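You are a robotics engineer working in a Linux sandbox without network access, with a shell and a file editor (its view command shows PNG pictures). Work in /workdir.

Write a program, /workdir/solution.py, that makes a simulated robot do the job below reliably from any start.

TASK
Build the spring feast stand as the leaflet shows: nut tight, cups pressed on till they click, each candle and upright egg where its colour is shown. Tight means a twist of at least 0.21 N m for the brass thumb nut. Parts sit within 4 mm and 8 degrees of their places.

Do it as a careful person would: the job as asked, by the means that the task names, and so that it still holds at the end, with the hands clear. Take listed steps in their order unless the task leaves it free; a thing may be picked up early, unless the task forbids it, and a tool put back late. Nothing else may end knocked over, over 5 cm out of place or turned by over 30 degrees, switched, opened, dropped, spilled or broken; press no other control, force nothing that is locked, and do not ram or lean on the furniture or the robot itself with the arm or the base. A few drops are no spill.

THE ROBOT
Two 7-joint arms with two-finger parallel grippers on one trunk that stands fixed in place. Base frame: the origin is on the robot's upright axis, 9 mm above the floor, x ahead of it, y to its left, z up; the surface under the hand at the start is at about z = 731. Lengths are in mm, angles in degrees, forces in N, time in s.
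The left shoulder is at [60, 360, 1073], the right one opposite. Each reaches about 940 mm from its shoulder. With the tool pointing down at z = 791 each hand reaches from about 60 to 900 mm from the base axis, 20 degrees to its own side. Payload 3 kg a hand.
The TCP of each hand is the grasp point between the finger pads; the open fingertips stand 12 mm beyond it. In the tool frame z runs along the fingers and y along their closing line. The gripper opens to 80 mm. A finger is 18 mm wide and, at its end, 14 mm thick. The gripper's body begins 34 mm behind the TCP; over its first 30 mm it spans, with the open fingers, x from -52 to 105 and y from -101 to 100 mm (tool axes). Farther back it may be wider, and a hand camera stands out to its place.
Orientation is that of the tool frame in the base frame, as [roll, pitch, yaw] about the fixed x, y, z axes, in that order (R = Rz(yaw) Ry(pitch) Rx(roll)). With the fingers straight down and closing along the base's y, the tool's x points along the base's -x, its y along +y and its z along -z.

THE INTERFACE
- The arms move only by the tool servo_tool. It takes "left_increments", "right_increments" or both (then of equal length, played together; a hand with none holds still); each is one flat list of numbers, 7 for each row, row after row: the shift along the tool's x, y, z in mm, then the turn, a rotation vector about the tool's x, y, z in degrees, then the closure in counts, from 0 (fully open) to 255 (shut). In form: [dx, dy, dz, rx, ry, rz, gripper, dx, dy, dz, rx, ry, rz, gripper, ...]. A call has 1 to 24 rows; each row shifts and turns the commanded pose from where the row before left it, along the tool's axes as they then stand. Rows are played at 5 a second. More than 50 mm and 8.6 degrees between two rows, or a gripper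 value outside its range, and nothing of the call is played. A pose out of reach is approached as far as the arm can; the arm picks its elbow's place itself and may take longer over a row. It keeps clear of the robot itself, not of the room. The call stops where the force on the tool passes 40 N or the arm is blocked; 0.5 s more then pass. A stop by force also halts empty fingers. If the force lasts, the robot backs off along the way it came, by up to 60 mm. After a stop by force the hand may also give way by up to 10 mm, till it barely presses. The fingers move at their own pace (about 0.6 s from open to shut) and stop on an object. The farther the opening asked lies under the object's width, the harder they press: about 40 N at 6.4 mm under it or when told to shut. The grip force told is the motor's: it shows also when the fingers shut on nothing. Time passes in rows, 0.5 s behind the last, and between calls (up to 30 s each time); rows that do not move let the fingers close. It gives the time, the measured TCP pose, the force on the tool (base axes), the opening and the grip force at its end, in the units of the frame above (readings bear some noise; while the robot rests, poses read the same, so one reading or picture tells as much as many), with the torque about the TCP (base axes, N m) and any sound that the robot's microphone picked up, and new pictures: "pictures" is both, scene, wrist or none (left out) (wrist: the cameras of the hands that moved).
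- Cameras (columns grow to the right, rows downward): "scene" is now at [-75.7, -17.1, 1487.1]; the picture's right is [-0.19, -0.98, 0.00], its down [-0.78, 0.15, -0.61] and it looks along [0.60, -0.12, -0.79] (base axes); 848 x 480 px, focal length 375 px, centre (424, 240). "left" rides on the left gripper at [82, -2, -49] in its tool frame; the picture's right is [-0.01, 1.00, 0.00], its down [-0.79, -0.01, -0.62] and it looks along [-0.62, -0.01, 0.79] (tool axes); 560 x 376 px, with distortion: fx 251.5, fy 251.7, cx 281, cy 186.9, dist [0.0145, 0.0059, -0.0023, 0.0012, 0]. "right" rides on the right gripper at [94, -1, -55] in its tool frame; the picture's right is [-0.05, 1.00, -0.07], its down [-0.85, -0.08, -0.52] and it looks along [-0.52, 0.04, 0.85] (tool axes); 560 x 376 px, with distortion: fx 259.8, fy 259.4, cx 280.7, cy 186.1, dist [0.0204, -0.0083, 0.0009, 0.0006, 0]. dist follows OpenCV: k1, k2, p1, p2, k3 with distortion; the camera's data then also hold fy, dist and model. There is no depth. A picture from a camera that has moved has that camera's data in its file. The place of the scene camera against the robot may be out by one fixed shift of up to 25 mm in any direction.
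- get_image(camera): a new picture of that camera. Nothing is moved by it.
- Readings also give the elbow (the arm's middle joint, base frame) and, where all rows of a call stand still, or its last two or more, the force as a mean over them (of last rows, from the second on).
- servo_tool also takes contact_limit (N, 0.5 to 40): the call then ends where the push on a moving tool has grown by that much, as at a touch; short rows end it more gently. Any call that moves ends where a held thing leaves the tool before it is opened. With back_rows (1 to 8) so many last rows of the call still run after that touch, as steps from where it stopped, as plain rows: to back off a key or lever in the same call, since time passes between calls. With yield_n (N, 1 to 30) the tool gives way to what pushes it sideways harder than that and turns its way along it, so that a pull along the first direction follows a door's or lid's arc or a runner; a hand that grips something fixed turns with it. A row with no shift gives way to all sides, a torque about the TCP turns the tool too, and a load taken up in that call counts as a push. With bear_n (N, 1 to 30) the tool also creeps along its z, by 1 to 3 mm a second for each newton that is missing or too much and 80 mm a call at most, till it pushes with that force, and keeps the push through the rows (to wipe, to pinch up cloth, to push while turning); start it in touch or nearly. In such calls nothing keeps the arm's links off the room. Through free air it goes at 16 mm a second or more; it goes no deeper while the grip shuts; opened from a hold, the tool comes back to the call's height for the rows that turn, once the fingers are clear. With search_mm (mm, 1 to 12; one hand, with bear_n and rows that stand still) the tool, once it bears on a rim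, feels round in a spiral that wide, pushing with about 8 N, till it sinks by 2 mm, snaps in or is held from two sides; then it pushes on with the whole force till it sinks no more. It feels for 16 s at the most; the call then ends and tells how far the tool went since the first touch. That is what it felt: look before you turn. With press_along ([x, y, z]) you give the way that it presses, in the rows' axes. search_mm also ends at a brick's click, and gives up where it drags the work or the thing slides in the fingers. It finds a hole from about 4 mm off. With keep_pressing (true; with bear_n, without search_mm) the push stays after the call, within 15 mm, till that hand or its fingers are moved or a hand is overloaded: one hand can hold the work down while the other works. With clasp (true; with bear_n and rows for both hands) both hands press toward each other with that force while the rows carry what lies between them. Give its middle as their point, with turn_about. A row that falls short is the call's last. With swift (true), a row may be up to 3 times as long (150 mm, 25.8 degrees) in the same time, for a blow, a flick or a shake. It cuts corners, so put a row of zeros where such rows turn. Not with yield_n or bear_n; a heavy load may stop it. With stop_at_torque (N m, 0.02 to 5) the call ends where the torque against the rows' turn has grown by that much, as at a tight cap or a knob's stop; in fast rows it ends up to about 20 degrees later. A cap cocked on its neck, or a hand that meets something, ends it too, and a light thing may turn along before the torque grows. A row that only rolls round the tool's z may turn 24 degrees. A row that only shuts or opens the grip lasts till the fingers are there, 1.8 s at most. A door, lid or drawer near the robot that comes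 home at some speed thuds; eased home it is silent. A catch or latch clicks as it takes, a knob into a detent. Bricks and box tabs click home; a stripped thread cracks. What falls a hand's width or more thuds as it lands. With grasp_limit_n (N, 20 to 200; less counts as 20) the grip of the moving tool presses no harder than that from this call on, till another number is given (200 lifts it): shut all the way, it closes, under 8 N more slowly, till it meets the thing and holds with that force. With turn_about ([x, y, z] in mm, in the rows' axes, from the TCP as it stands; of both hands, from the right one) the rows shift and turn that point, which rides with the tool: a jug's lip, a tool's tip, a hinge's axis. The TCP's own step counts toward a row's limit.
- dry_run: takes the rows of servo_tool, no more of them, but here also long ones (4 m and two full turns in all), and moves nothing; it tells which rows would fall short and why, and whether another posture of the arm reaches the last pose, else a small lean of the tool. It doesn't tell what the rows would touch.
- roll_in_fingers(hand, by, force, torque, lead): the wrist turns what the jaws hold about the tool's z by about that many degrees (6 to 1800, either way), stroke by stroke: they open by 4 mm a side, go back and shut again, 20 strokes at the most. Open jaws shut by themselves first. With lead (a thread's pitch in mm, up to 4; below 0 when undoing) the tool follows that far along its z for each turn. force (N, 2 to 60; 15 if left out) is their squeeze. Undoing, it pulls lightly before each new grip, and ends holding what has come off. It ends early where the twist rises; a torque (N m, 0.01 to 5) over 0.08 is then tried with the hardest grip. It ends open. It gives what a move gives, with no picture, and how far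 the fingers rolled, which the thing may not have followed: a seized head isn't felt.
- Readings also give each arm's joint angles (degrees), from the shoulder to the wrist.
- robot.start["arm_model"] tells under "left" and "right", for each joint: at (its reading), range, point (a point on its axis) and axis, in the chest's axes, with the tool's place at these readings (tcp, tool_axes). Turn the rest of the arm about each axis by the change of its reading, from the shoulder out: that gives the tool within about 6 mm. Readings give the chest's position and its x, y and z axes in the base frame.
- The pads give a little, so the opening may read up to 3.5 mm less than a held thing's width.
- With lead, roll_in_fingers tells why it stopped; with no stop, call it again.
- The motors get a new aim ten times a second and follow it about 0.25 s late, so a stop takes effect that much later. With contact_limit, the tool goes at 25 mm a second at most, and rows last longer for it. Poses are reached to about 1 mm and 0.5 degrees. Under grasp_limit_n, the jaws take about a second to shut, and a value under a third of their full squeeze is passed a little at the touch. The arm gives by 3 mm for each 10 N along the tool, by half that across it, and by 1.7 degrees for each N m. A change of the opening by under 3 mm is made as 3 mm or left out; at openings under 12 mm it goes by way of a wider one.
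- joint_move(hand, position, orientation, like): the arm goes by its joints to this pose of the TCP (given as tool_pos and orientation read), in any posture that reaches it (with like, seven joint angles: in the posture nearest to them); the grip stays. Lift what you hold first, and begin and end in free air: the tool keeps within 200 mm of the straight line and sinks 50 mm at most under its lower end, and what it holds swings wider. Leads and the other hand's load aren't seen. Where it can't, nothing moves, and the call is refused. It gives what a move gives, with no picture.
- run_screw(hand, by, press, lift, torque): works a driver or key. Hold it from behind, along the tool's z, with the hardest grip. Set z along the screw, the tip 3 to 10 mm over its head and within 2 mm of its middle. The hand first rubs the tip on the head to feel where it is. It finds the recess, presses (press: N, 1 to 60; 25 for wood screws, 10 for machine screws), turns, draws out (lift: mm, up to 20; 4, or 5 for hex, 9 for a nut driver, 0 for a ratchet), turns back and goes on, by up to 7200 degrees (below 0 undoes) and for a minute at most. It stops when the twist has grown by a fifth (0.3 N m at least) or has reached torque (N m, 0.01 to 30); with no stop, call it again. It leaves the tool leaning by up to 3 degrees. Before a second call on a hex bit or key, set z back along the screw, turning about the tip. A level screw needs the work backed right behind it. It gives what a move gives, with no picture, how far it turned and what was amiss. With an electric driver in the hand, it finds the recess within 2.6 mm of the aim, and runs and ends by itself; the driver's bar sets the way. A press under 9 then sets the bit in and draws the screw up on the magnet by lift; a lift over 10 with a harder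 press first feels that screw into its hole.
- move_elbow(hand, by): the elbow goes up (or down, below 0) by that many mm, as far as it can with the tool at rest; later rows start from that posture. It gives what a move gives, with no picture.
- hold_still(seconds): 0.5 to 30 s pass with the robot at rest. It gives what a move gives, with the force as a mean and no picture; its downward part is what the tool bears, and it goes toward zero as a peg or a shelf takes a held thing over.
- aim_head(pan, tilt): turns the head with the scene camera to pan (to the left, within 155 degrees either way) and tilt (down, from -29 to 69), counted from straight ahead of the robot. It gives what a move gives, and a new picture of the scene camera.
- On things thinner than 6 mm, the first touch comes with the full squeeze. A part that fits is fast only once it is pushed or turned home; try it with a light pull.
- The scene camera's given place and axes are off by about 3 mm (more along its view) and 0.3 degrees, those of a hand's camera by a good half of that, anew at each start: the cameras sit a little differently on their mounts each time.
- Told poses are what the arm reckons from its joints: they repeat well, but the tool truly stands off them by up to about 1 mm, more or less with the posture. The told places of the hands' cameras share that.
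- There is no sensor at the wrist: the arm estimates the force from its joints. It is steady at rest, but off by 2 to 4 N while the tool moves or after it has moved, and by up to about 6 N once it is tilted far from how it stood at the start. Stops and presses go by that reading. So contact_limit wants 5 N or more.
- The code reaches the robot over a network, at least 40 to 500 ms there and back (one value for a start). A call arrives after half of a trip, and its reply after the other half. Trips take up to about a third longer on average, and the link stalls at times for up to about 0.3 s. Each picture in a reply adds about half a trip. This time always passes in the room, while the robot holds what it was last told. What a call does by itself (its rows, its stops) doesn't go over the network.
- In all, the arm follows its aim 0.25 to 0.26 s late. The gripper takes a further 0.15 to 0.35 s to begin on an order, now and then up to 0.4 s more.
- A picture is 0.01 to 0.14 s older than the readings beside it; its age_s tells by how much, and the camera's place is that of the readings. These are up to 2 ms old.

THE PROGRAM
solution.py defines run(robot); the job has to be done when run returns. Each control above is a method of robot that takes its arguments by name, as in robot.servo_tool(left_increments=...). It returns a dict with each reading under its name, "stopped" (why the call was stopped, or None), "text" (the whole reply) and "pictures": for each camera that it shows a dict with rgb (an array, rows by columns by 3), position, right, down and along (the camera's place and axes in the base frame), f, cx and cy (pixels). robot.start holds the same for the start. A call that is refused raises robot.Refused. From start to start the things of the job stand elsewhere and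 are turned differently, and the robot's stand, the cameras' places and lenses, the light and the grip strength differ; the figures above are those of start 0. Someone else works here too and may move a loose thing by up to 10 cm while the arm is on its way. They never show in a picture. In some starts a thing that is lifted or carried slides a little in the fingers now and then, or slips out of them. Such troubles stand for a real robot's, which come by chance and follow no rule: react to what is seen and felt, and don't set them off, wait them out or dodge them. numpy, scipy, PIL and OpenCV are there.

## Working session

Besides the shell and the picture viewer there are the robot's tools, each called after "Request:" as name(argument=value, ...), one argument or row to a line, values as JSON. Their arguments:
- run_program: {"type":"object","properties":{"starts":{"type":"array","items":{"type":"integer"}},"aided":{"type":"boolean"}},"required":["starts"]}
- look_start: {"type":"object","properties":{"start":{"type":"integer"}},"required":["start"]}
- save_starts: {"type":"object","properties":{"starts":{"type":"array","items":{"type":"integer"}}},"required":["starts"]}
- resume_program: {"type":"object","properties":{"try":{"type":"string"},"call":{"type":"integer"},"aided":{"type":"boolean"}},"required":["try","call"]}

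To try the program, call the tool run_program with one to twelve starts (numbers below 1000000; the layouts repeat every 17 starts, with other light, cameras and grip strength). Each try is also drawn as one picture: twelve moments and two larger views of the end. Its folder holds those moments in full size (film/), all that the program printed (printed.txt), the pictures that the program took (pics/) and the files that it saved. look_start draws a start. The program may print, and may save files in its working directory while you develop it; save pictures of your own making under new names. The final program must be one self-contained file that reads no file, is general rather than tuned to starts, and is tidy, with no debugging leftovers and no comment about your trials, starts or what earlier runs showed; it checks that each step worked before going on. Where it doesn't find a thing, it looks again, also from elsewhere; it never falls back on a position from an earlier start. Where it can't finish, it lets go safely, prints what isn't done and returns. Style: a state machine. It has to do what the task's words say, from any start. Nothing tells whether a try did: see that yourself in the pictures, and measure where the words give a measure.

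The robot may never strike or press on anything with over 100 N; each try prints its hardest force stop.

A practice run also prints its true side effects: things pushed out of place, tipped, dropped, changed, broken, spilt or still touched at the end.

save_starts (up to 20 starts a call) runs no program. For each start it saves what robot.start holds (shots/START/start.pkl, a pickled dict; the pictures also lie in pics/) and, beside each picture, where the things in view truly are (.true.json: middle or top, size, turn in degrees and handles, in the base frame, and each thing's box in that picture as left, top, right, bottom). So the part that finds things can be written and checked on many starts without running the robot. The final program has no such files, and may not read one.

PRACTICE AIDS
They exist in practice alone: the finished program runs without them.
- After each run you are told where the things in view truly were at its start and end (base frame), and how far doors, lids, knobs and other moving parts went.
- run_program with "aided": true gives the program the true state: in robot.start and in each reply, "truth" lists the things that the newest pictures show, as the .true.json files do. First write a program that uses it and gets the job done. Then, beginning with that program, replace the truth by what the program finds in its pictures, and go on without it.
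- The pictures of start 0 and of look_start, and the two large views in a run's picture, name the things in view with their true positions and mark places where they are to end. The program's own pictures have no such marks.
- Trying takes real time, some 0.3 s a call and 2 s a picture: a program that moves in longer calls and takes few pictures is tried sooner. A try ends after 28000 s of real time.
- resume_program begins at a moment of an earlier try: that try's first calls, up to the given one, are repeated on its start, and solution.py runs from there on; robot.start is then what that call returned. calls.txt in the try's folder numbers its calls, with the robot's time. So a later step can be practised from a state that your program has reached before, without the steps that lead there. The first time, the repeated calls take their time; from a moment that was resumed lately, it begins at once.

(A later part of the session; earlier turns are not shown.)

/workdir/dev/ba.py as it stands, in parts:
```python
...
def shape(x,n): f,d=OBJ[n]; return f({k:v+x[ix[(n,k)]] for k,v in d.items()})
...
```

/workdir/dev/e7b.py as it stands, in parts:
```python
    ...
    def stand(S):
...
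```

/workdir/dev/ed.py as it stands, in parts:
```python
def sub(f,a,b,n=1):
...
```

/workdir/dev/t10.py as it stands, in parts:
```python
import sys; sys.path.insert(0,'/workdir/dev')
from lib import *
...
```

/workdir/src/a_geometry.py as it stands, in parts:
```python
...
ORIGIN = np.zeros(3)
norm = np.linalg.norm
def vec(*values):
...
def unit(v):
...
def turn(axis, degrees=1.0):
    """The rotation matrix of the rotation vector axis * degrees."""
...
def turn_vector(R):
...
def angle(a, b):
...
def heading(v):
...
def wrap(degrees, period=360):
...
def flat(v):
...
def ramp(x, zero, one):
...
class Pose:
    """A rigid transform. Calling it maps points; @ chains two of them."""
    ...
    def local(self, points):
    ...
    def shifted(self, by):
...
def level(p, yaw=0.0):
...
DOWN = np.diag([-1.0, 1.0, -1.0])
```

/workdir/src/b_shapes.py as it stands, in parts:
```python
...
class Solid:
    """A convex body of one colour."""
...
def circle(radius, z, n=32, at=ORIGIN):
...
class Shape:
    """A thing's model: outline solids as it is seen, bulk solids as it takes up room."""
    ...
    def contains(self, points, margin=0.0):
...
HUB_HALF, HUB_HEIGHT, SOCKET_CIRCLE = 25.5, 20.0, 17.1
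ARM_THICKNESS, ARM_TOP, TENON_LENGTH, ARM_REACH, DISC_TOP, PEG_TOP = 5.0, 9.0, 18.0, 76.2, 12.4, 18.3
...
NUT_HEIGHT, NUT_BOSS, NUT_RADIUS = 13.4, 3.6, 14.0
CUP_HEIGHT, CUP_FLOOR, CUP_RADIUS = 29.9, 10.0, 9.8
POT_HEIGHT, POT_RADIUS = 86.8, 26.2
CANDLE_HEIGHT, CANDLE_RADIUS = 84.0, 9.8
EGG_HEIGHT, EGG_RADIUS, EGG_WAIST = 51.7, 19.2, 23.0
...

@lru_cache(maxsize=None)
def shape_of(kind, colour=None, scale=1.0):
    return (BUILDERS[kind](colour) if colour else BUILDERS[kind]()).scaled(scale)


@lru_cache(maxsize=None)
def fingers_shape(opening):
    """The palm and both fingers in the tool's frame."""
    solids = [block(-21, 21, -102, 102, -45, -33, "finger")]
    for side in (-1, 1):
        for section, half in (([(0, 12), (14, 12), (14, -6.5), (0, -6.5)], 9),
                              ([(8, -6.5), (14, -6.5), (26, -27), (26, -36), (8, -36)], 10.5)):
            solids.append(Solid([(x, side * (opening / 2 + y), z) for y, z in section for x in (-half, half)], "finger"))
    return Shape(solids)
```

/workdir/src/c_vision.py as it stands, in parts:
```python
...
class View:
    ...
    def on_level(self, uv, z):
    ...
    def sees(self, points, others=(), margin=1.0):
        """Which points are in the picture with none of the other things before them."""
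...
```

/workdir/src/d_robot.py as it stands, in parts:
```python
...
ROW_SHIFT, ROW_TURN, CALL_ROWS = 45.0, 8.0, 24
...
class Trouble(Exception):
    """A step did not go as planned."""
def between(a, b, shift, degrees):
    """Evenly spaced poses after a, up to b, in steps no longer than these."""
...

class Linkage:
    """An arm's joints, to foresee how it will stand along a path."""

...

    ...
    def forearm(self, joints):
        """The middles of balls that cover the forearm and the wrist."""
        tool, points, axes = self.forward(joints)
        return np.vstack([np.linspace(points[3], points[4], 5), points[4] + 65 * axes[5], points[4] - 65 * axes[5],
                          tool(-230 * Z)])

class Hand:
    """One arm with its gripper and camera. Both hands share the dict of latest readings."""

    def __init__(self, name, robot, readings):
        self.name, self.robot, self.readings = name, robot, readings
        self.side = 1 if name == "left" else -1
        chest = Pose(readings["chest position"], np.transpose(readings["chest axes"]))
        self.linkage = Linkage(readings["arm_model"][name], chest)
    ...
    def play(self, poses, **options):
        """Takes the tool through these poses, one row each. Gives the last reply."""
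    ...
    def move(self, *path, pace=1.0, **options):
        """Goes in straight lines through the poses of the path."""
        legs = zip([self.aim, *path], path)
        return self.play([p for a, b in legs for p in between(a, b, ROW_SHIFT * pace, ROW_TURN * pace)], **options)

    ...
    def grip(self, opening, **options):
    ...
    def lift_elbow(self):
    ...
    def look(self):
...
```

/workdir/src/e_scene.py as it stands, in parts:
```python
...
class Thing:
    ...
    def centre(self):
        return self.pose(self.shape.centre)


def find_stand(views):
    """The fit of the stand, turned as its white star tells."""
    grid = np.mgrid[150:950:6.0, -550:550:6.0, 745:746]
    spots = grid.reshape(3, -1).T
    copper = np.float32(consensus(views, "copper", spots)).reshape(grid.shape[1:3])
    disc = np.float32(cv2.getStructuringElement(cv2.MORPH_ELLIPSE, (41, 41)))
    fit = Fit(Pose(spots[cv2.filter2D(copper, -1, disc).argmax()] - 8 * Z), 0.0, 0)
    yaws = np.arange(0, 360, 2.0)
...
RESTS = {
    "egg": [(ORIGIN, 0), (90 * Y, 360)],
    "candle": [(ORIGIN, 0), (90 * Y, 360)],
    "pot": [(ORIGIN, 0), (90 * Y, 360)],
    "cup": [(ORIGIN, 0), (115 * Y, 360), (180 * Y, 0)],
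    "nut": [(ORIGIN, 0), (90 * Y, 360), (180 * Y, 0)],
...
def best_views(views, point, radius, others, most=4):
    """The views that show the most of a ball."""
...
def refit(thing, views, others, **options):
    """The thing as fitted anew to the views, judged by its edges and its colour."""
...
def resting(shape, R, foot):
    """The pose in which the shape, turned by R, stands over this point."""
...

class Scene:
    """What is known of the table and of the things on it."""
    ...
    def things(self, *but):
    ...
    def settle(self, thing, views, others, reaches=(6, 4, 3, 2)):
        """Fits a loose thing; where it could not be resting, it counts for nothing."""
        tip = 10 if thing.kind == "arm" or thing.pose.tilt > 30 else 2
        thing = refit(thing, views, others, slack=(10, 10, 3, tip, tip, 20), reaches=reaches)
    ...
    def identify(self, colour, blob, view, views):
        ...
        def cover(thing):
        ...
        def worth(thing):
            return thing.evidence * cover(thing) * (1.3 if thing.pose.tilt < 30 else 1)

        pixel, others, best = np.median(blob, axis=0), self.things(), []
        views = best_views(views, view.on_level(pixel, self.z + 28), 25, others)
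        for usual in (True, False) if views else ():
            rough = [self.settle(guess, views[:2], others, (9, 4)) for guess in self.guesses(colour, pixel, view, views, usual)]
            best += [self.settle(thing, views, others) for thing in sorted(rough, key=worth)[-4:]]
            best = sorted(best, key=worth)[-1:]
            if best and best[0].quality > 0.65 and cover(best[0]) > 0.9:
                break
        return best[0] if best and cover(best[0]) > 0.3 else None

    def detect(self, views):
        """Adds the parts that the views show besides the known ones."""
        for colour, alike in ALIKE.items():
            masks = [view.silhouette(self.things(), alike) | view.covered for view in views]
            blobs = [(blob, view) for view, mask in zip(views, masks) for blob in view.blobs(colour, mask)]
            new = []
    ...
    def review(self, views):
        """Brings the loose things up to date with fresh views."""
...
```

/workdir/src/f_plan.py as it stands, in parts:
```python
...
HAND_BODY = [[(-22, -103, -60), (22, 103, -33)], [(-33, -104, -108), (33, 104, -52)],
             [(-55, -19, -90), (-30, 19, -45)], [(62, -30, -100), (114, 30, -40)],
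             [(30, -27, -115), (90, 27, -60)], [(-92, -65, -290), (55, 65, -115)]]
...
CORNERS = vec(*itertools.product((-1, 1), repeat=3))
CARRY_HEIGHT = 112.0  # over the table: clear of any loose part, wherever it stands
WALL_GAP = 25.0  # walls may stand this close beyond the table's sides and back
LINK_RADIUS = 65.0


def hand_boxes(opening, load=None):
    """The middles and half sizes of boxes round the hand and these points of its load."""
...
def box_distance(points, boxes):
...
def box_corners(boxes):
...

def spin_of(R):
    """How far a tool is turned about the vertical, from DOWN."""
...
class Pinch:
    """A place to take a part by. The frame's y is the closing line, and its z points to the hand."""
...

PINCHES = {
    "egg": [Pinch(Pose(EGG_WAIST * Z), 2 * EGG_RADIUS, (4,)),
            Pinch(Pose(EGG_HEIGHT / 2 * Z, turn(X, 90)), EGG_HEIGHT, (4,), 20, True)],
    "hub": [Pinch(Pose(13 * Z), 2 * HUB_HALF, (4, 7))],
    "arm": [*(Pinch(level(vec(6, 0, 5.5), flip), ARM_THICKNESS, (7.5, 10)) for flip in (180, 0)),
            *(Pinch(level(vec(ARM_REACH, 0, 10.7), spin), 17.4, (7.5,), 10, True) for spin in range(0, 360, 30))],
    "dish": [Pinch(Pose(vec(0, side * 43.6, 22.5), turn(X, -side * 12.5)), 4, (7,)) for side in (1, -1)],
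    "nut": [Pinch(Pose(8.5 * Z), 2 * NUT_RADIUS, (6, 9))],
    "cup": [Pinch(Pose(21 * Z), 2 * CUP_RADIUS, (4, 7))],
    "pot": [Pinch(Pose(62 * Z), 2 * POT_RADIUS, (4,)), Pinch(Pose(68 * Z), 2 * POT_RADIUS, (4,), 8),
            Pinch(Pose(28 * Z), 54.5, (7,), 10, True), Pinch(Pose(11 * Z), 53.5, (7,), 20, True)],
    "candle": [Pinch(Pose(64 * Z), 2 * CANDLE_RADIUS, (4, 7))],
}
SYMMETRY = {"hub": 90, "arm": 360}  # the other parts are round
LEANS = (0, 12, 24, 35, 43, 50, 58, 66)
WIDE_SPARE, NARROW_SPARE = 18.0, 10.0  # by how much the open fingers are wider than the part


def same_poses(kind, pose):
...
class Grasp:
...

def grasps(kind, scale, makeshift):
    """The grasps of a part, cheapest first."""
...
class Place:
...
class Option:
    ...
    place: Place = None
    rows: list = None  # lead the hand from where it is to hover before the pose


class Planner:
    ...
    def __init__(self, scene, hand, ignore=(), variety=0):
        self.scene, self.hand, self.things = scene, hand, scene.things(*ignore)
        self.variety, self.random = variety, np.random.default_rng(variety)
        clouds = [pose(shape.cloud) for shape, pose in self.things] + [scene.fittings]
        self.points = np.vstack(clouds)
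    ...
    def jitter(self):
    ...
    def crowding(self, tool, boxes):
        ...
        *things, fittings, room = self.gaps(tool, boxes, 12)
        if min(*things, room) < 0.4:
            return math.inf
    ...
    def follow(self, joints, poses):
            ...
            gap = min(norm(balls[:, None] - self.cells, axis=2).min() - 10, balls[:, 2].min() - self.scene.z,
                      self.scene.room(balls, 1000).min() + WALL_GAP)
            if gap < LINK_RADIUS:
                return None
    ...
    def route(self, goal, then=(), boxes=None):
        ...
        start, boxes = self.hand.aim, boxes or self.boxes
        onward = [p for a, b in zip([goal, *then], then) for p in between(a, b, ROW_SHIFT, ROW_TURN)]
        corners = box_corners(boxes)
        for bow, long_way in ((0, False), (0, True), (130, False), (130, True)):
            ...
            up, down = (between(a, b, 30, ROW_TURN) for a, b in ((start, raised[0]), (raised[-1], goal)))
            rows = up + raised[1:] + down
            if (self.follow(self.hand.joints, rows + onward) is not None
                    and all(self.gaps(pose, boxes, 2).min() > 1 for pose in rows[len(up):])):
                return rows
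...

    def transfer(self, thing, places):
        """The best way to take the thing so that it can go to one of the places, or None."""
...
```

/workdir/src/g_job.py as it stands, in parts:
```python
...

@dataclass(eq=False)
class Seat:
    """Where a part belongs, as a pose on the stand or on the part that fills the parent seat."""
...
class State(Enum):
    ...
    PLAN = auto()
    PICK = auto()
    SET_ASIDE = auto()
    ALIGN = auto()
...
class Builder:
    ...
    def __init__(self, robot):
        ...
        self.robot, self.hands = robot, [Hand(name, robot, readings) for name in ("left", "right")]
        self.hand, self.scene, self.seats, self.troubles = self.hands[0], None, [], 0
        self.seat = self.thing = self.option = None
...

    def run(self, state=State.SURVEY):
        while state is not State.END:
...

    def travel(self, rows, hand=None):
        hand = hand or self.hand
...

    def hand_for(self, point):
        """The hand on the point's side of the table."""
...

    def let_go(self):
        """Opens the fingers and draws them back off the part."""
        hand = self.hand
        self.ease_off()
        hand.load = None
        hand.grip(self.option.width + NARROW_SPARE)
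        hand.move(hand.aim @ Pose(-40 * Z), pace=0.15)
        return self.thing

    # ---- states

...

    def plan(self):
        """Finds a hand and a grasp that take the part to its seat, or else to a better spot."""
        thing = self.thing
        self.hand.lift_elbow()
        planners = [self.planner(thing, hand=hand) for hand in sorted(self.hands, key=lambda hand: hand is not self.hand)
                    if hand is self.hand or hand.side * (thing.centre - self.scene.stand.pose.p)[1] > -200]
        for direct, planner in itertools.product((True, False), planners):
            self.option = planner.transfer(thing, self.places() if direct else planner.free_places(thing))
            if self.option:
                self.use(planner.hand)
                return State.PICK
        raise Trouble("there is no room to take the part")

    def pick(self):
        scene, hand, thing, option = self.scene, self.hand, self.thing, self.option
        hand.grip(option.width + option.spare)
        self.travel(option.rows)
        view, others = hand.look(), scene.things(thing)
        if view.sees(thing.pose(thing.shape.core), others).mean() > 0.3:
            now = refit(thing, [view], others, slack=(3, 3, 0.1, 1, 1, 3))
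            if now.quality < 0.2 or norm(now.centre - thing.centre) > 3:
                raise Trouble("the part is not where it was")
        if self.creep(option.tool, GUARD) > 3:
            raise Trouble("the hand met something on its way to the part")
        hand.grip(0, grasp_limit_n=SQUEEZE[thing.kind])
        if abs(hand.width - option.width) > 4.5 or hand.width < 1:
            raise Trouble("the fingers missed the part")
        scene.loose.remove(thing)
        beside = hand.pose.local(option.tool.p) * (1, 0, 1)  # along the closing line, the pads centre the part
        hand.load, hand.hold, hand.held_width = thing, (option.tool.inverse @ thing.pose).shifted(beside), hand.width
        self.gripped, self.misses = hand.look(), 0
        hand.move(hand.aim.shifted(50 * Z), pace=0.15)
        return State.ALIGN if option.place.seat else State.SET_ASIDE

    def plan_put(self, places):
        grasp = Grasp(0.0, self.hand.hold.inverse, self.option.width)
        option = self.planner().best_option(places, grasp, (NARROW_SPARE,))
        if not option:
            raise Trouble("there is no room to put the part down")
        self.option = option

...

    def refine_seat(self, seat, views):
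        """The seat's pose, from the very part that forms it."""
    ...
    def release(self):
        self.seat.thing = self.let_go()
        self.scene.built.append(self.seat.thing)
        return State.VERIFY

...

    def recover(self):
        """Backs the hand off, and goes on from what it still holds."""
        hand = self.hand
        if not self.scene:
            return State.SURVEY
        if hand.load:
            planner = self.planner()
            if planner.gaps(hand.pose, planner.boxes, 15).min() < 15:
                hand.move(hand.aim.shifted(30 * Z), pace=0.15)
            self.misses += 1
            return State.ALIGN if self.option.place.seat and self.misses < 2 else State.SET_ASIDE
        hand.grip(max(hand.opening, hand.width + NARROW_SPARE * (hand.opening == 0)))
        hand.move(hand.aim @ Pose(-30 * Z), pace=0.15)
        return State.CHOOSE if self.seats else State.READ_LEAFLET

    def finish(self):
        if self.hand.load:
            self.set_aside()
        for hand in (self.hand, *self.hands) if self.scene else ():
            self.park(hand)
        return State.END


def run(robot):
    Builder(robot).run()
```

View /workdir/v/a.png

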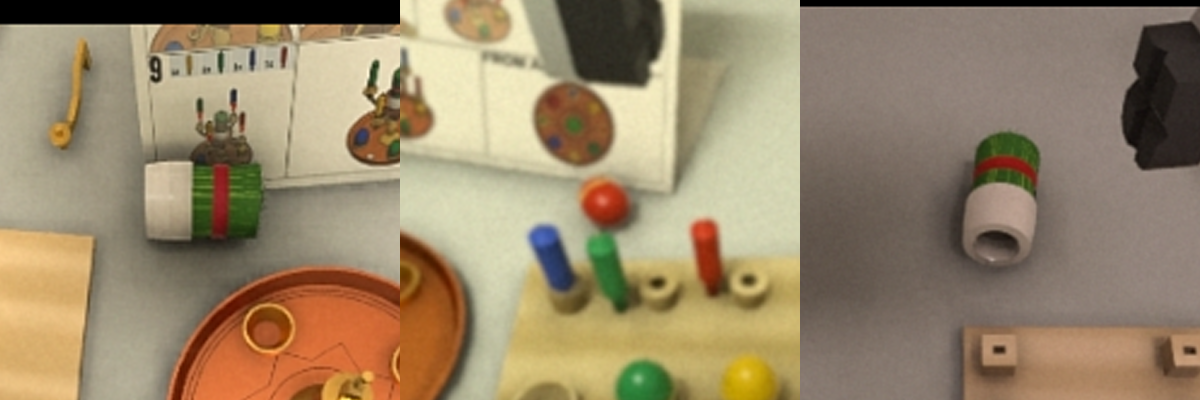

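```bash
cd /workdir && cp -r src /tmp/src_ctx4 && cat dev/ed.py && cat > /tmp/e.py <<'E'
import sys; sys.path.insert(0,'/workdir/dev')
from ed import *
f='src/f_plan.py'
sub(f,'''WALL_GAP = 25.0  # walls may stand this close beyond the table's sides and back
LINK_RADIUS = 65.0
''','''WALL_GAP = 20.0  # walls may stand this close beyond the table's sides and back
LINK_RADIUS = 65.0
''')
sub(f,'''def spin_of(R):''','''@lru_cache(maxsize=None)
def hand_shape(opening):
    return Shape([Solid(box, "finger") for box in box_corners(hand_boxes(opening)).reshape(-1, 8, 3)], spacing=9.0)


@lru_cache(maxsize=None)
def hand_edges(opening):
    """Points along the edges of the hand's boxes, box by box."""
    lines = [np.roll((along, *across), k) for along in np.linspace(-1, 1, 15) for across in CORNERS[:4, 1:] for k in range(3)]
    middles, halves = hand_boxes(opening)
    return middles[:, None] + halves[:, None] * vec(*lines)


def hands_gap(relative, openings):
    """How near two hands come, where the second has this pose in the first one's frame. Between fingers it counts fourfold."""
    gap, body = math.inf, len(HAND_BODY)
    for pose, (own, other) in ((relative, openings), (relative.inverse, openings[::-1])):
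        points, (middles, halves) = pose(hand_edges(round(other))), hand_boxes(own)
        gap = min(gap, box_distance(points.reshape(-1, 3), (middles[:body], halves[:body])).min(),
                  4 * box_distance(points[body:].reshape(-1, 3), (middles[body:], halves[body:])).min())
    return gap


def spin_of(R):''')
between(f,'PINCHES = {','SYMMETRY =','''PINCHES = {
    "egg": [Pinch(Pose(EGG_WAIST * Z), 2 * EGG_RADIUS, (4,)),
            Pinch(Pose(EGG_HEIGHT / 2 * Z, turn(X, 90)), EGG_HEIGHT, (4,), 20, True)],
    "hub": [Pinch(Pose(13 * Z), 2 * HUB_HALF, (4, 7)),
            *(Pinch(Pose(vec(0, -17, 10), turn(X, 90) @ turn(Z, flip)), HUB_HEIGHT, (4,), 10, True) for flip in (0, 180)),
            Pinch(Pose(7 * Z, turn(X, 180)), 2 * HUB_HALF, (4,), 10, True)],
    "arm": [*(Pinch(level(vec(6, 0, 5.5), flip), ARM_THICKNESS, (8.3, 10.5)) for flip in (180, 0)),
            *(Pinch(level(vec(ARM_REACH, 0, 10.7), spin), 17.4, (7.5,), 30, True) for spin in range(0, 360, 45)),
            *(Pinch(Pose(at, turn(X, side) @ turn(Z, flip)), width, (back,), 5, True) for side in (90, -90) for flip in (0, 180)
              for at, width, back in ((vec(ARM_REACH + 2, 0, 7.4), 21.8, 5.5), (vec(45, 0, -8), 9, 7.5)))],
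    "dish": [Pinch(Pose(vec(0, side * 43.6, 22.5), turn(X, -side * 12.5)), 4, (7,)) for side in (1, -1)],
    "nut": [Pinch(Pose(8.5 * Z), 2 * NUT_RADIUS, (6, 9)), Pinch(Pose(8.5 * Z, turn(X, 180)), 2 * NUT_RADIUS, (8.5,), 0, True)],
    "cup": [Pinch(Pose(21 * Z), 2 * CUP_RADIUS, (4, 7)), Pinch(Pose(10.7 * Z, turn(X, 180)), 37.1, (4, 7), 5, True)],
    "pot": [Pinch(Pose(62 * Z), 2 * POT_RADIUS, (4,)), Pinch(Pose(68 * Z), 2 * POT_RADIUS, (4,), 8),
            Pinch(Pose(28 * Z), 54.5, (7,), 10, True), Pinch(Pose(11 * Z), 53.5, (7,), 20, True)],
    "candle": [Pinch(Pose(64 * Z), 2 * CANDLE_RADIUS, (4, 7)), Pinch(Pose(35 * Z), 2 * CANDLE_RADIUS, (5, 8), 5, True)],
}
''')
between(f,'def grasps(kind, scale, makeshift):','@dataclass\nclass Place','''@lru_cache(maxsize=None)
def grasps(kind, shape, scale, makeshift):
    """The grasps of a part, cheapest first. A part that is screwed or pressed on has to be held straight for it."""
    slants = {by: by for by in (LEANS[:1] if kind in ("nut", "cup") else LEANS)}
    if makeshift:
        slants = {by: abs(wrap(by, 90)) for by in range(0, 50 if kind in SYMMETRY else 155, 15)}
    found = []
    for pinch in PINCHES[kind]:
        for (rank, back), lean in itertools.product(enumerate(pinch.backs), {side * by for by in slants for side in (1, -1)}):
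            tool = Pose(scale * pinch.frame.p, pinch.frame.R @ turn(Y, lean) @ DOWN) @ Pose(-back * Z)
            held, slant, width = tool.local(shape.cloud), slants[abs(lean)], scale * pinch.width
            if (makeshift or not pinch.makeshift) and box_distance(held, hand_boxes(width + 3)).min() > 0.3:
                found.append(Grasp(pinch.cost + 0.7 * slant + 6 * bool(slant) + 8 * rank, tool, width, 28 - held[:, 2].min()))
    return sorted(found, key=lambda grasp: grasp.cost)


''')
sub(f,'''    rows: list = None  # lead the hand from where it is to hover before the pose
''','''    rows: list = None  # lead the hand from where it is to hover before the pose
    stroke: np.ndarray = None  # the way that the tool goes on from there, if it pushes the part
''')
sub(f,'''        self.variety, self.random = variety, np.random.default_rng(variety)
''','''        if hand.other not in ignore:
            self.things += [(hand_shape(round(hand.other.width)), hand.other.pose), *filter(None, [hand.other.load])]
        self.variety, self.random = variety, np.random.default_rng(variety)
        self.margin = -1.5 if hand.load else 0.5  # a part in the hand has to go on as it was planned
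''')
sub(f,'''        if min(*things, room) < 0.4:''','''        if min(*things, room) < self.margin:''')
sub(f,'''self.scene.room(balls, 1000).min() + WALL_GAP)
            if gap''','''self.scene.room(balls, 1000).min() + WALL_GAP / 2)
            if gap''')
sub(f,'''            rows = up + raised[1:] + down
''','''            rows = up + through(raised, ROW_SHIFT, ROW_TURN) + down
''')
sub(f,'''        onward = [p for a, b in zip([goal, *then], then) for p in between(a, b, ROW_SHIFT, ROW_TURN)]
''','''        onward = through([goal, *then], ROW_SHIFT, ROW_TURN)
''')
sub(f,'''all(self.gaps(pose, boxes, 2).min() > 1 for pose in rows[len(up):])''','''all(self.gaps(pose, boxes, 3).min() > self.margin + 1.5 for pose in rows[len(up):])''')
s=open(f).read(); s=s[:s.index('    def transfer(self')]+'''    def best_take(self, thing, sequel, makeshift):
        """The best way to take the thing, or None. sequel(grasp, limit) tells how it could go on from a grasp."""
        best, limit = None, math.inf
        sources = [Place(pose) for pose in same_poses(thing.kind, thing.pose)]
        for grasp in grasps(thing.kind, thing.shape, self.scene.scale, makeshift):
            if grasp.cost + 8 > limit:
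                break
            take = self.best_option(sources, grasp, (WIDE_SPARE, NARROW_SPARE), limit - grasp.cost)
            then = take and sequel(grasp, 2 * (limit - grasp.cost - take.cost))
            if then:
                limit = grasp.cost + take.cost + then.cost / 2
                best = replace(take, cost=limit)
        return best

    def transfer(self, thing, places):
        """The best way to take the thing so that it can go to one of the places, or None."""
        return self.best_take(thing, lambda grasp, limit: self.best_option(places, grasp, (NARROW_SPARE,), limit),
                              makeshift=places[0].seat is None)

    def seating_grasps(self, thing, places):
        """All the grasps in which this hand could bring the thing to one of the places, cheapest first."""
        found = []
        for grasp in grasps(thing.kind, thing.shape, self.scene.scale, False):
            put = grasp.cost < 35 and self.best_option(places, grasp, (NARROW_SPARE,))
            for spin in range(0, 360, SYMMETRY.get(thing.kind, 45)) if put else ():
                found.append(replace(grasp, cost=grasp.cost + put.cost, tool=level(ORIGIN, spin) @ grasp.tool))
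        return sorted(found, key=lambda grasp: grasp.cost)

    def second_grasp(self, first, candidates, limit=math.inf):
        """The best of the grasps for the other hand while this one holds the part in the first, or None."""
        best = None
        for grasp in candidates:
            if grasp.cost >= limit:
                break
            relative, openings = first.tool.inverse @ grasp.tool, (first.width + NARROW_SPARE, grasp.width + NARROW_SPARE)
            gap = hands_gap(relative, (first.width, grasp.width))
            cost = grasp.cost + 120 * ramp(gap, 30, 8) ** 2 + self.jitter()
            if gap > 8 and cost < limit and all(hands_gap(pose, openings) > 8 for back in (0, 20, 45)
                                                for pose in (relative @ Pose(-back * Z), relative.shifted(back * Z))):
                best, limit = replace(grasp, cost=cost), cost
        return best

    def relay(self, thing, seating_grasps):
        """The best way to take the thing so that the other hand can take it over, or None."""
        return self.best_take(thing, lambda grasp, limit: self.second_grasp(grasp, seating_grasps, limit), makeshift=True)

    def meeting(self, taker, grasp):
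        """Rows that hold the load out to where the taker's hand can get to it in this grasp, or None."""
        hand, scene, options = self.hand, self.scene, []
        relative = hand.hold @ grasp.tool
        apart = unit(relative.R[:, 2] - Z) * hand.side
        ahead = unit(np.cross(relative.R[:, 2] + Z + 0.01 * X, apart))
        even = vec(ahead, apart, np.cross(ahead, apart))  # both wrists to their own sides, equally high
        for *spot, yaw, tip, roll in itertools.product((340, 420, 500, 580), (-240, -120, 0, 120, 240), (170, 240, 310, 380),
                                                       (0, 25, -25), (0, 25, -25), (0, 20, -20)):
            tool = Pose(spot + scene.z * Z, turn(Z, yaw) @ turn(X, roll) @ turn(Y, tip) @ even)
            over_stand = ramp(norm(flat(tool.p - scene.stand.pose.p)), 220, 140)
            options.append((self.strain(tool) + taker.strain(tool @ relative) + spot[2] / 12 + 20 * over_stand
                            + 20 * ramp(scene.room(tool.p), 160, 60) + (abs(yaw) + abs(tip) + abs(roll)) / 8 + self.jitter(), tool))
        for _, tool in sorted(options, key=lambda option: option[0])[:600]:
            goal = tool @ relative
            hover = goal @ Pose(-(grasp.hover + 30) * Z)
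            if all(planner.gaps(pose, planner.boxes, 35).min() >= 35 for planner, pose in ((self, tool), (taker, goal), (taker, hover))):
                rows = self.route(tool, [tool @ Pose(-100 * Z)])
                if rows and taker.route(hover, [goal]):
                    return rows
        return None

    def push(self, thing):
        """A stroke of the shut fingers that shoves the thing to where it has more room, or None."""
        cloud, boxes, body = thing.pose(thing.shape.cloud), hand_boxes(0), len(HAND_BODY)
        foot, height = cloud[:, 2].min(), np.ptp(cloud[:, 2])
        low, tall = (cKDTree(self.points[self.points[:, 2] > foot + over]) for over in (3, 22))
        least = min(low.query(cloud)[0].min(), 4) - 1.5
        strokes = [length * turn(Z, yaw)[:, 0] for yaw in range(0, 360, 10) for length in (25, 50, 80)]
        strokes = [(norm(way) / 8 - min(tall.query(cloud + way)[0].min(), 50) + self.jitter(), way) for way in strokes
                   if self.scene.room(thing.centre + way) > 70
                   and all(low.query(cloud + part * way)[0].min() > least for part in np.linspace(0.1, 1, 8))]
        for _, way in sorted(strokes, key=lambda stroke: stroke[0])[:30]:
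            places = []
            for spin, lean, share in itertools.product(range(0, 360, 90), (0, 18, -18, 36, -36), (0.3, 0.55, 0.8)):
                for axis in (X, Y) if lean else (X,):
                    R = turn(Z, heading(way) + spin) @ turn(axis, lean) @ DOWN
                    tips = box_corners((boxes[0][body:], boxes[1][body:])) @ R[2]
                    tool = Pose(flat(thing.centre - 6 * R[:, 2]) + (foot + max(share * height, 2) - tips.min()) * Z, R)
                    while box_distance(tool.local(cloud), (boxes[0][body:], boxes[1][body:])).min() < 3 or \\
                            thing.shape.contains(thing.pose.local(tool.p)):
                        tool = tool.shifted(-3 * unit(way))
                    if box_distance(tool.local(cloud), (boxes[0][:body], boxes[1][:body])).min() > 8:
                        places.append(Place(tool, cost=abs(lean) / 2 + 40 * share + self.crowding(tool.shifted(way), boxes)
                                            + self.crowding(tool.shifted(way / 2), boxes)))
            option = self.best_option(places, Grasp(0.0, Pose(), 0.0, height + 15), (0.0,))
            if option:
                return replace(option, stroke=way)
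        return None

    def free_places(self, thing, rests):
        """Places on the bare table, in easy reach, where the thing rests in one of these ways."""
        scene, shoulder = self.scene, self.hand.linkage.points[0]
        spots = scene.table(np.mgrid[-200:400:20.0, -500:501:20.0, 0:1].reshape(3, -1).T)
        fitting, low = self.owner == len(self.things), self.points[:, 2] < scene.z + 280
        gaps = [cKDTree(self.points[mask, :2]).query(spots[:, :2])[0] for mask in (low & ~fitting, fitting)]
        room = np.min([gaps[0], 2 * gaps[1], scene.room(spots)], axis=0)
        costs = np.maximum(150 - room, 0) + np.abs(norm(flat(spots - shoulder), axis=1) - 520) / 5
        places = []
        for rank in range(3):
            spot = spots[costs.argmin()]
            costs[norm(spots - spot, axis=1) < 90] = math.inf
            for k in rests:
                for yaw in range(-180, 180, 30) if k or thing.kind in SYMMETRY else [0]:
                    pose = resting(thing.shape, turn(Z, yaw) @ turn(RESTS[thing.kind][k][0]), spot)
                    places += [Place(same, cost=20 * rank + 200 * bool(k)) for same in same_poses(thing.kind, pose)]
        return places
'''
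open(f,'w').write(s+'\n\n')

f='src/d_robot.py'
sub(f,'''class Linkage:''','''def through(poses, shift, degrees):
    """The same along straight lines from pose to pose."""
    return [pose for a, b in zip(poses, poses[1:]) for pose in between(a, b, shift + 1e-6, degrees + 1e-6)]


class Linkage:''')
sub(f,'''        legs = zip([self.aim, *path], path)
        return self.play([p for a, b in legs for p in between(a, b, ROW_SHIFT * pace, ROW_TURN * pace)], **options)''','''        return self.play(through([self.aim, *path], ROW_SHIFT * pace, ROW_TURN * pace), **options)''')
sub(f,'''        """The middles of balls that cover the forearm and the wrist."""''','''        """The middles of balls that cover the elbow, the forearm and the wrist."""''')
between(f,'        return np.vstack([np.linspace(points[3]','\n\nclass Hand','''        bulges = [points[k] + side * 60 * axes[k] for k in (3, 5) for side in (-1, 1)]
        return np.vstack([np.linspace(points[3], points[4], 5), *bulges, tool(-230 * Z)])
''')
sub(f,'''        self.side = 1 if name == "left" else -1
''','''        self.side, self.other = 1 if name == "left" else -1, None
''')

f='src/e_scene.py'
sub(f,'''        return self.pose(self.shape.centre)

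''','''        return self.pose(self.shape.centre)

    @property
    def rest(self):
        """The number of the way of resting that is nearest to its pose."""
        ways = [Pose(R=turn(rest)) for rest, _ in RESTS[self.kind]]
        return int(np.argmin([angle(way.R[2], self.pose.R[2]) if self.kind == "arm" else abs(way.tilt - self.pose.tilt)
                              for way in ways]))

''')
sub(f,'''thing.pose.tilt > 30 else 2''','''thing.pose.tilt > 10 else 2''')
between(f,'        pixel, others, best = np.median','    def detect','''        pixel, others, best = np.median(blob, axis=0), self.things(), []
        views = best_views(views, view.on_level(pixel, self.z + 28), 25, others)
        for how in ("usual", "unusual", "propped") if views else ():
            if how != "propped":
                guesses = self.guesses(colour, pixel, view, views, how == "usual")
            else:
                guesses = [guess for thing in best if thing.evidence > 10 for guess in propped(thing)]
            rough = [self.settle(guess, views[:2], others, (9, 4)) for guess in guesses]
            best += [self.settle(thing, views, others) for thing in sorted(rough, key=worth)[-4:]]
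            best = sorted(best, key=worth)[-1:]
            if best and best[0].quality > 0.65 and cover(best[0]) > 0.9:
                break
        return best[0] if best and cover(best[0]) > 0.3 else None

''')
sub(f,'''(1.3 if thing.pose.tilt < 30 else 1)''','''(1.3 if thing.pose.tilt < (30 if thing.kind == "arm" else 10) else 1)''')
sub(f,'''class Scene:''','''def propped(thing):
    """The thing in all the slanted poses that it might have if it leans on something."""
    for tilt, yaw in itertools.product((18, 40, 65), range(0, 360, 45)):
        R = turn(turn(Z, yaw)[:, 0], tilt) @ (thing.pose.R if thing.kind in ("arm", "hub") else np.eye(3))
        yield replace(thing, pose=Pose(thing.centre - R @ thing.shape.centre, R))


class Scene:''')

f='src/g_job.py'
sub(f,'''    PICK = auto()
''','''    PUSH = auto()
    PICK = auto()
    HAND_OVER = auto()
''')
between(f,'        self.hand, self.scene, self.seats, self.troubles =','    def run(self','''        self.hands[0].other, self.hands[1].other = reversed(self.hands)
        self.hand, self.scene, self.seats = self.hands[0], None, []
        self.seat = self.thing = self.option = self.errand = None  # the errand is the state that follows the pick
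        self.troubles = self.rounds = self.misses = 0
        self.rest_force, self.gripped, self.inspected = ORIGIN, None, False

''')
between(f,'    def travel(self','    def hand_for','''    def travel(self, rows):
        """Plays the rows. Where the arm falls short of one, it is given the rest in smaller steps."""
        hand = self.hand
        if not rows:
            raise Trouble("no free way for the hand")
        for pace in (1, 0.25, 0.1):
            near = int(np.argmin([norm(row.p - hand.pose.p) + 300 * norm(row.R - hand.pose.R) for row in rows])) if pace < 1 else 0
            reply = hand.play(through([hand.aim, *rows[near:near + 2]], ROW_SHIFT * pace, ROW_TURN * pace) + rows[near + 2:])
            if reply["stopped"]:
                raise Trouble(reply["stopped"])
            if norm(hand.pose.p - rows[-1].p) < 8 and norm(turn_vector(hand.pose.R.T @ rows[-1].R)) < 3:
                return
        raise Trouble("the hand fell short of its goal")

    def park(self, hand):
        self.hand = hand
        y = np.clip(self.scene.stand.pose.p[1] + 430 * hand.side, -480, 480)
        home = Pose([480, y, self.scene.z + 330], DOWN)
        if norm(hand.pose.p - home.p) > 30:
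            self.travel(self.planner().route(home))
            hand.lift_elbow()

    def use(self, hand):
        self.park(hand.other)
        self.hand = hand

''')
between(f,'    def let_go(self','    # ---- states','''    def take(self, thing, tool, width):
        """Reaches for the part from just before it, and shuts the fingers on it."""
        hand = self.hand
        if self.creep(tool, GUARD) > 3:
            raise Trouble("the hand met something on its way to the part")
        hold = tool.inverse @ thing.pose
        hand.grip(0, grasp_limit_n=SQUEEZE[thing.kind])
        if abs(hand.width - width) > 4.5 or hand.width < 1:
            raise Trouble("the fingers missed the part")
        beside = hand.pose.local(tool.p) * (1, 0, 1)  # along the closing line, the pads centre the part
        hand.load, hand.hold, hand.held_width = thing, hold.shifted(beside), hand.width
        self.gripped, self.misses = hand.look(), 0

    def let_go(self, hand, back=40):
        """Opens the fingers and draws them back off the part."""
        hand.load = None
        hand.grip(hand.held_width + NARROW_SPARE)
        hand.move(hand.aim @ Pose(-back * Z), pace=0.15)

''')
between(f,'    def plan(self','    def refine_seat','''    def plan(self):
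        """Finds a way to get the part to its seat: with one hand, through both, or else by making room first."""
        scene, thing, places = self.scene, self.thing, self.places()
        self.hand.lift_elbow()
        hands = [hand for hand in (self.hand, self.hand.other)
                 if hand is self.hand or hand.side * (thing.centre - scene.stand.pose.p)[1] > -200]

        def seat_it(hand):
            return self.planner(thing, hand.other, hand=hand).transfer(thing, places)

        def pass_it(hand):
            return thing.pose.tilt > 30 and self.planner(thing, hand.other, hand=hand).relay(
                thing, self.planner(thing, hand, hand=hand.other).seating_grasps(thing, places))

        def move_it(hand, part=thing, *gone):
            planner = self.planner(part, hand.other, *gone, hand=hand)
            return planner.transfer(part, planner.free_places(part, [part.rest]))

        def push_it(hand):
            return self.planner(thing, hand.other, hand=hand).push(thing)

        neighbours = sorted((t for t in scene.loose if 0 < norm(t.centre - thing.centre) < 140),
                            key=lambda t: norm(t.centre - thing.centre) - t.centre[2])
        ways = [(seat_it, thing, State.ALIGN), (pass_it, thing, State.HAND_OVER), (move_it, thing, State.SET_ASIDE)]
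        ways += [(lambda hand, part=part: move_it(hand, thing, part) and move_it(hand, part), part, State.SET_ASIDE)
                 for part in neighbours[:3]]
        for (way, part, errand), hand in itertools.product([*ways, (push_it, thing, None)], hands):
            self.option = way(hand)
            if self.option:
                self.thing, self.errand = part, errand
                self.use(hand)
                return State.PICK if errand else State.PUSH
        raise Trouble("there is no room to take the part")

    def reach(self):
        """Brings the hand just before the part, and makes sure that it is still there."""
        hand, thing = self.hand, self.thing
        hand.grip(self.option.width + self.option.spare)
        self.travel(self.option.rows)
        view, others = hand.look(), self.scene.things(thing)
        if view.sees(thing.pose(thing.shape.core), others).mean() > 0.3:
            now = refit(thing, [view], others, slack=(3, 3, 0.1, 1, 1, 3))
            if now.quality < 0.2 or norm(now.centre - thing.centre) > 3:
                self.scene.review([view])
                raise Trouble("the part is not where it was")

    def push(self):
        hand, tool, stroke = self.hand, self.option.tool, self.option.stroke
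        self.reach()
        if self.creep(tool, GUARD) > 3:
            raise Trouble("the hand met something on its way to the part")
        left = self.creep(tool.shifted(stroke), TOUCH)
        self.thing.pose = self.thing.pose.shifted(stroke - left * unit(stroke))
        behind = hand.aim.shifted(-4 * unit(stroke))
        hand.move(behind, behind @ Pose(-50 * Z), pace=0.15)
        return State.CHOOSE

    def pick(self):
        self.reach()
        self.take(self.thing, self.option.tool, self.option.width)
        self.scene.loose.remove(self.thing)
        self.hand.move(self.hand.aim.shifted(50 * Z), pace=0.15)
        return self.errand

    def hand_over(self):
        """Passes a part that lay on its side to the other hand, which takes it from its top."""
        giver, taker, thing = self.hand, self.hand.other, self.hand.load
        self.use(giver)
        giving, taking = self.planner(taker), self.planner(giver, hand=taker)
        grasp = giving.second_grasp(Grasp(0.0, giver.hold.inverse, giver.held_width), taking.seating_grasps(thing, self.places()))
        self.travel(grasp and giving.meeting(taking, grasp))
        self.measure_hold(giver.look())
        self.hand, views = taker, []
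        taker.grip(grasp.width + NARROW_SPARE)
        for aside in (45, -45):
            rows = self.planner().route(thing.pose @ grasp.tool @ Pose([0, aside, -grasp.hover - 30]))
            if rows:
                self.travel(rows)
                views.append(taker.look())
        seen = refit(thing, views, [(fingers_shape(round(giver.width)), giver.pose)], slack=(2, 2, 2, 4, 4, 4))
        if seen.quality < 0.25:
            raise Trouble("the part is not in the hand as expected")
        giver.hold, tool = giver.pose.inverse @ seen.pose, seen.pose @ grasp.tool
        self.travel(self.planner().route(tool @ Pose(-(grasp.hover + 15) * Z), [tool]))
        self.take(thing, tool, grasp.width)
        self.errand = State.ALIGN
        self.let_go(giver, 100)
        return State.ALIGN

    def plan_put(self, places):
        grasp = Grasp(0.0, self.hand.hold.inverse, self.hand.held_width)
        self.option = self.planner().best_option(places, grasp, (NARROW_SPARE,))
        if not self.option:
            raise Trouble("there is no room to put the part down")

    def set_aside(self):
        hand, thing = self.hand, self.hand.load
        self.use(hand)
        self.measure_hold(hand.look())
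        self.plan_put(self.planner().free_places(thing, range(len(RESTS[thing.kind]))))
        self.approach(self.option, 25 * Z)
        self.rest_force = hand.force
        self.creep(self.option.tool.shifted(-10 * Z), TOUCH)
        self.ease_off()
        self.let_go(hand)
        self.scene.loose.append(thing)
        return State.CHOOSE

    def align(self):
        """Brings the part over its seat, and measures both."""
        scene, hand = self.scene, self.hand
        self.use(hand)
        self.plan_put(self.places())
        seat = self.seat = self.option.place.seat
        relative = seat.pose(scene.stand).inverse @ self.option.place.pose
        mouth = seat.pose(scene.stand)(circle(8, LEAD_IN[seat.kind] if seat.kind != "arm" else 2, 6))
        views = self.observe(mouth, [scene.stand, seat.parent and seat.parent.thing], R=self.option.tool.R)
        slid = self.measure_hold(views[-1])
        self.track_stand(views)
        target = self.refine_seat(seat, views)
        if slid:
            self.plan_put([Place(pose, seat) for pose in same_poses(seat.kind, target)])
        else:
            self.option = replace(self.option, tool=target @ relative @ hand.hold.inverse)
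        return State.INSERT

    def measure_hold(self, view):
        """Follows the part if it has slid or swung between the pads since they shut. Tells whether it has.

        Both pictures are fitted alike, so that only the change counts, not the errors of a single view.
        """
        hand, down = self.hand, -self.hand.pose.R[2]
        pads = Pose(PAD_MIDDLE * Z, turn(Y, math.degrees(math.atan2(down[0], down[2]))))

        def fit(view, hold, freedom, reaches=(12, 6, 3, 2)):
            tool = view.pose @ hand.mount.inverse
            bare = copy.copy(view)
            bare.in_front = view.in_front[:1]
            seen = refit(replace(hand.load, pose=tool @ hold), [bare], (), slack=freedom * vec(0.1, 0.1, 1, 0.1, 3, 0.1),
                         frame=tool @ pads, reaches=reaches)
            return replace(seen, pose=tool.inverse @ seen.pose)

        before = fit(self.gripped, hand.hold, 1)
        unmoved = fit(view, before.pose, 0.003, (2,))
        if unmoved.quality > 0.8 * before.quality:
            return False
        starts = [pads @ Pose(sunk * Z, turn(Y, swung)) @ pads.inverse @ before.pose for sunk in (0, 5) for swung in (0, 9, -9)]
        now = max((fit(view, start, 1) for start in starts), key=lambda seen: seen.quality)
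        moved = norm(now.pose(now.shape.core) - before.pose(now.shape.core), axis=1).max()
        if moved < 2 or now.quality < max(unmoved.quality / 0.75, 0.6 * before.quality):
            return False
        hand.hold, self.gripped = now.pose @ before.pose.inverse @ hand.hold, view
        return True

''')
sub(f,'''        self.seat.thing = self.let_go()
        self.scene.built.append(self.seat.thing)
''','''        self.ease_off()
        self.let_go(self.hand)
        self.seat.thing = self.thing
        self.scene.built.append(self.thing)
''')
between(f,'    def recover(self','\ndef run(robot)','''    def recover(self):
        """Backs the hand off, and goes on from what is still held."""
        hand = self.hand
        if not self.scene:
            return State.SURVEY
        planner = self.planner()
        cramped = planner.gaps(hand.pose, planner.boxes, 25).min() < 25
        if not hand.load:
            hand.grip(max(hand.opening, hand.width + NARROW_SPARE * (hand.opening == 0 and hand.width > 1)))
        if cramped or hand.pose.p[2] < self.scene.z + CARRY_HEIGHT:
            self.creep(hand.aim.shifted(35 * Z) if hand.load else hand.aim @ Pose(-45 * Z), 2 * GUARD)
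        if self.troubles % 3 == 0:
            self.park(hand)
        self.hand = hand.other if hand.other.load else hand
        if self.hand.load:
            self.misses += 1
            return self.errand if self.misses < 2 else State.SET_ASIDE
        return State.CHOOSE if self.seats else State.READ_LEAFLET

    def finish(self):
        for self.hand in (hand for hand in self.hands if hand.load):
            self.set_aside()
        for hand in (self.hand, self.hand.other) if self.scene else ():
            self.park(hand)
        return State.END

''')
E
python3 /tmp/e.py; sed -n 1,16p src/a_geometry.py; sed -n '/^class View/,/def project/p' src/c_vision.py
```

```text
def sub(f,a,b,n=1):
    f='/workdir/'+f; s=open(f).read()
    assert s.count(a)>=1 and (n==0 or s.count(a)==n),(f,s.count(a),a[:60])
    open(f,'w').write(s.replace(a,b))
def between(f,a,b,new):
    """replace from the start of a up to the start of b"""
    f='/workdir/'+f; s=open(f).read(); i=s.index(a); j=s.index(b,i+1) if b else len(s)
    open(f,'w').write(s[:i]+new+s[j:])
"""Builds the spring feast stand that the leaflet shows.

Every part has a geometric model, which is fitted to pictures from the hand cameras.
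Grasps and paths are planned against the fitted scene, and a state machine takes the
leaflet's steps in order, checking each by sight and touch. Units: mm, degrees, N.
"""
import itertools
import math
from contextlib import suppress
from dataclasses import dataclass, replace
from enum import Enum, auto
from functools import cached_property, lru_cache

import cv2
import numpy as np
from scipy.optimize import least_squares, minimize
class View:
    """A picture with its camera. in_front holds the (shape, pose) of the fingers and of their load."""

    def __init__(self, picture, pose, tone=Tone(), in_front=()):
        self.raw, self.pose, self.tone, self.in_front = np.asarray(picture["rgb"]), pose, tone, list(in_front)
        self.focal = vec(picture["f"], picture.get("fy", picture["f"]))
        self.middle = vec(picture["cx"], picture["cy"]) - 0.5
        self.distortion = np.asarray(picture.get("dist", np.zeros(5)), float)
        self.size = vec(*self.raw.shape[1::-1])
        self.maps = {}

    @cached_property
    def rgb(self):
        return cv2.GaussianBlur(self.raw * np.float32(self.tone.gain), (0, 0), 0.7)

    @cached_property
    def hsv(self):
        hue, saturation, value = cv2.split(cv2.cvtColor(self.rgb, cv2.COLOR_RGB2HSV))
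        hue = np.interp(hue, (0, self.tone.copper_hue, 45, 300, 300.1, 360), (0, COPPER_HUE, 45, 300, -60, 0))
        return np.float32(hue), saturation, value

    @cached_property
    def darkness(self):
        value = self.hsv[2] + 10
        return 1 - value / cv2.morphologyEx(value, cv2.MORPH_CLOSE, np.ones((11, 11)))

    @cached_property
    def covered(self):
        return self.silhouette(self.in_front)

    def likeness(self, colour):
        """For each pixel, from 0 to 1, how well it matches the colour."""
        if colour not in self.maps:
            hue, saturation, value = self.hsv
            match = ramp(value, 10, 22) * (ramp(value, 145, 120) if colour == "walnut" else 1)
            if colour == "brass":  # it has the hue of the boards, and has to stand out from them
                behind = cv2.morphologyEx(cv2.blur(saturation, (3, 3))[::3, ::3], cv2.MORPH_OPEN,
                                          cv2.getStructuringElement(cv2.MORPH_ELLIPSE, (11, 11)))
                behind = cv2.resize(cv2.dilate(behind, np.ones((5, 5))), saturation.shape[::-1])
                saturation = saturation - 0.5 * np.minimum(behind, 0.42)
            for channel, (a, b, c, d) in zip((hue, saturation), PALETTE[colour]):
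                match = match * ramp(channel, a, b) * ramp(channel, d, c)
            self.maps[colour] = np.float32(match)
        return self.maps[colour]

    def project(self, points):
```

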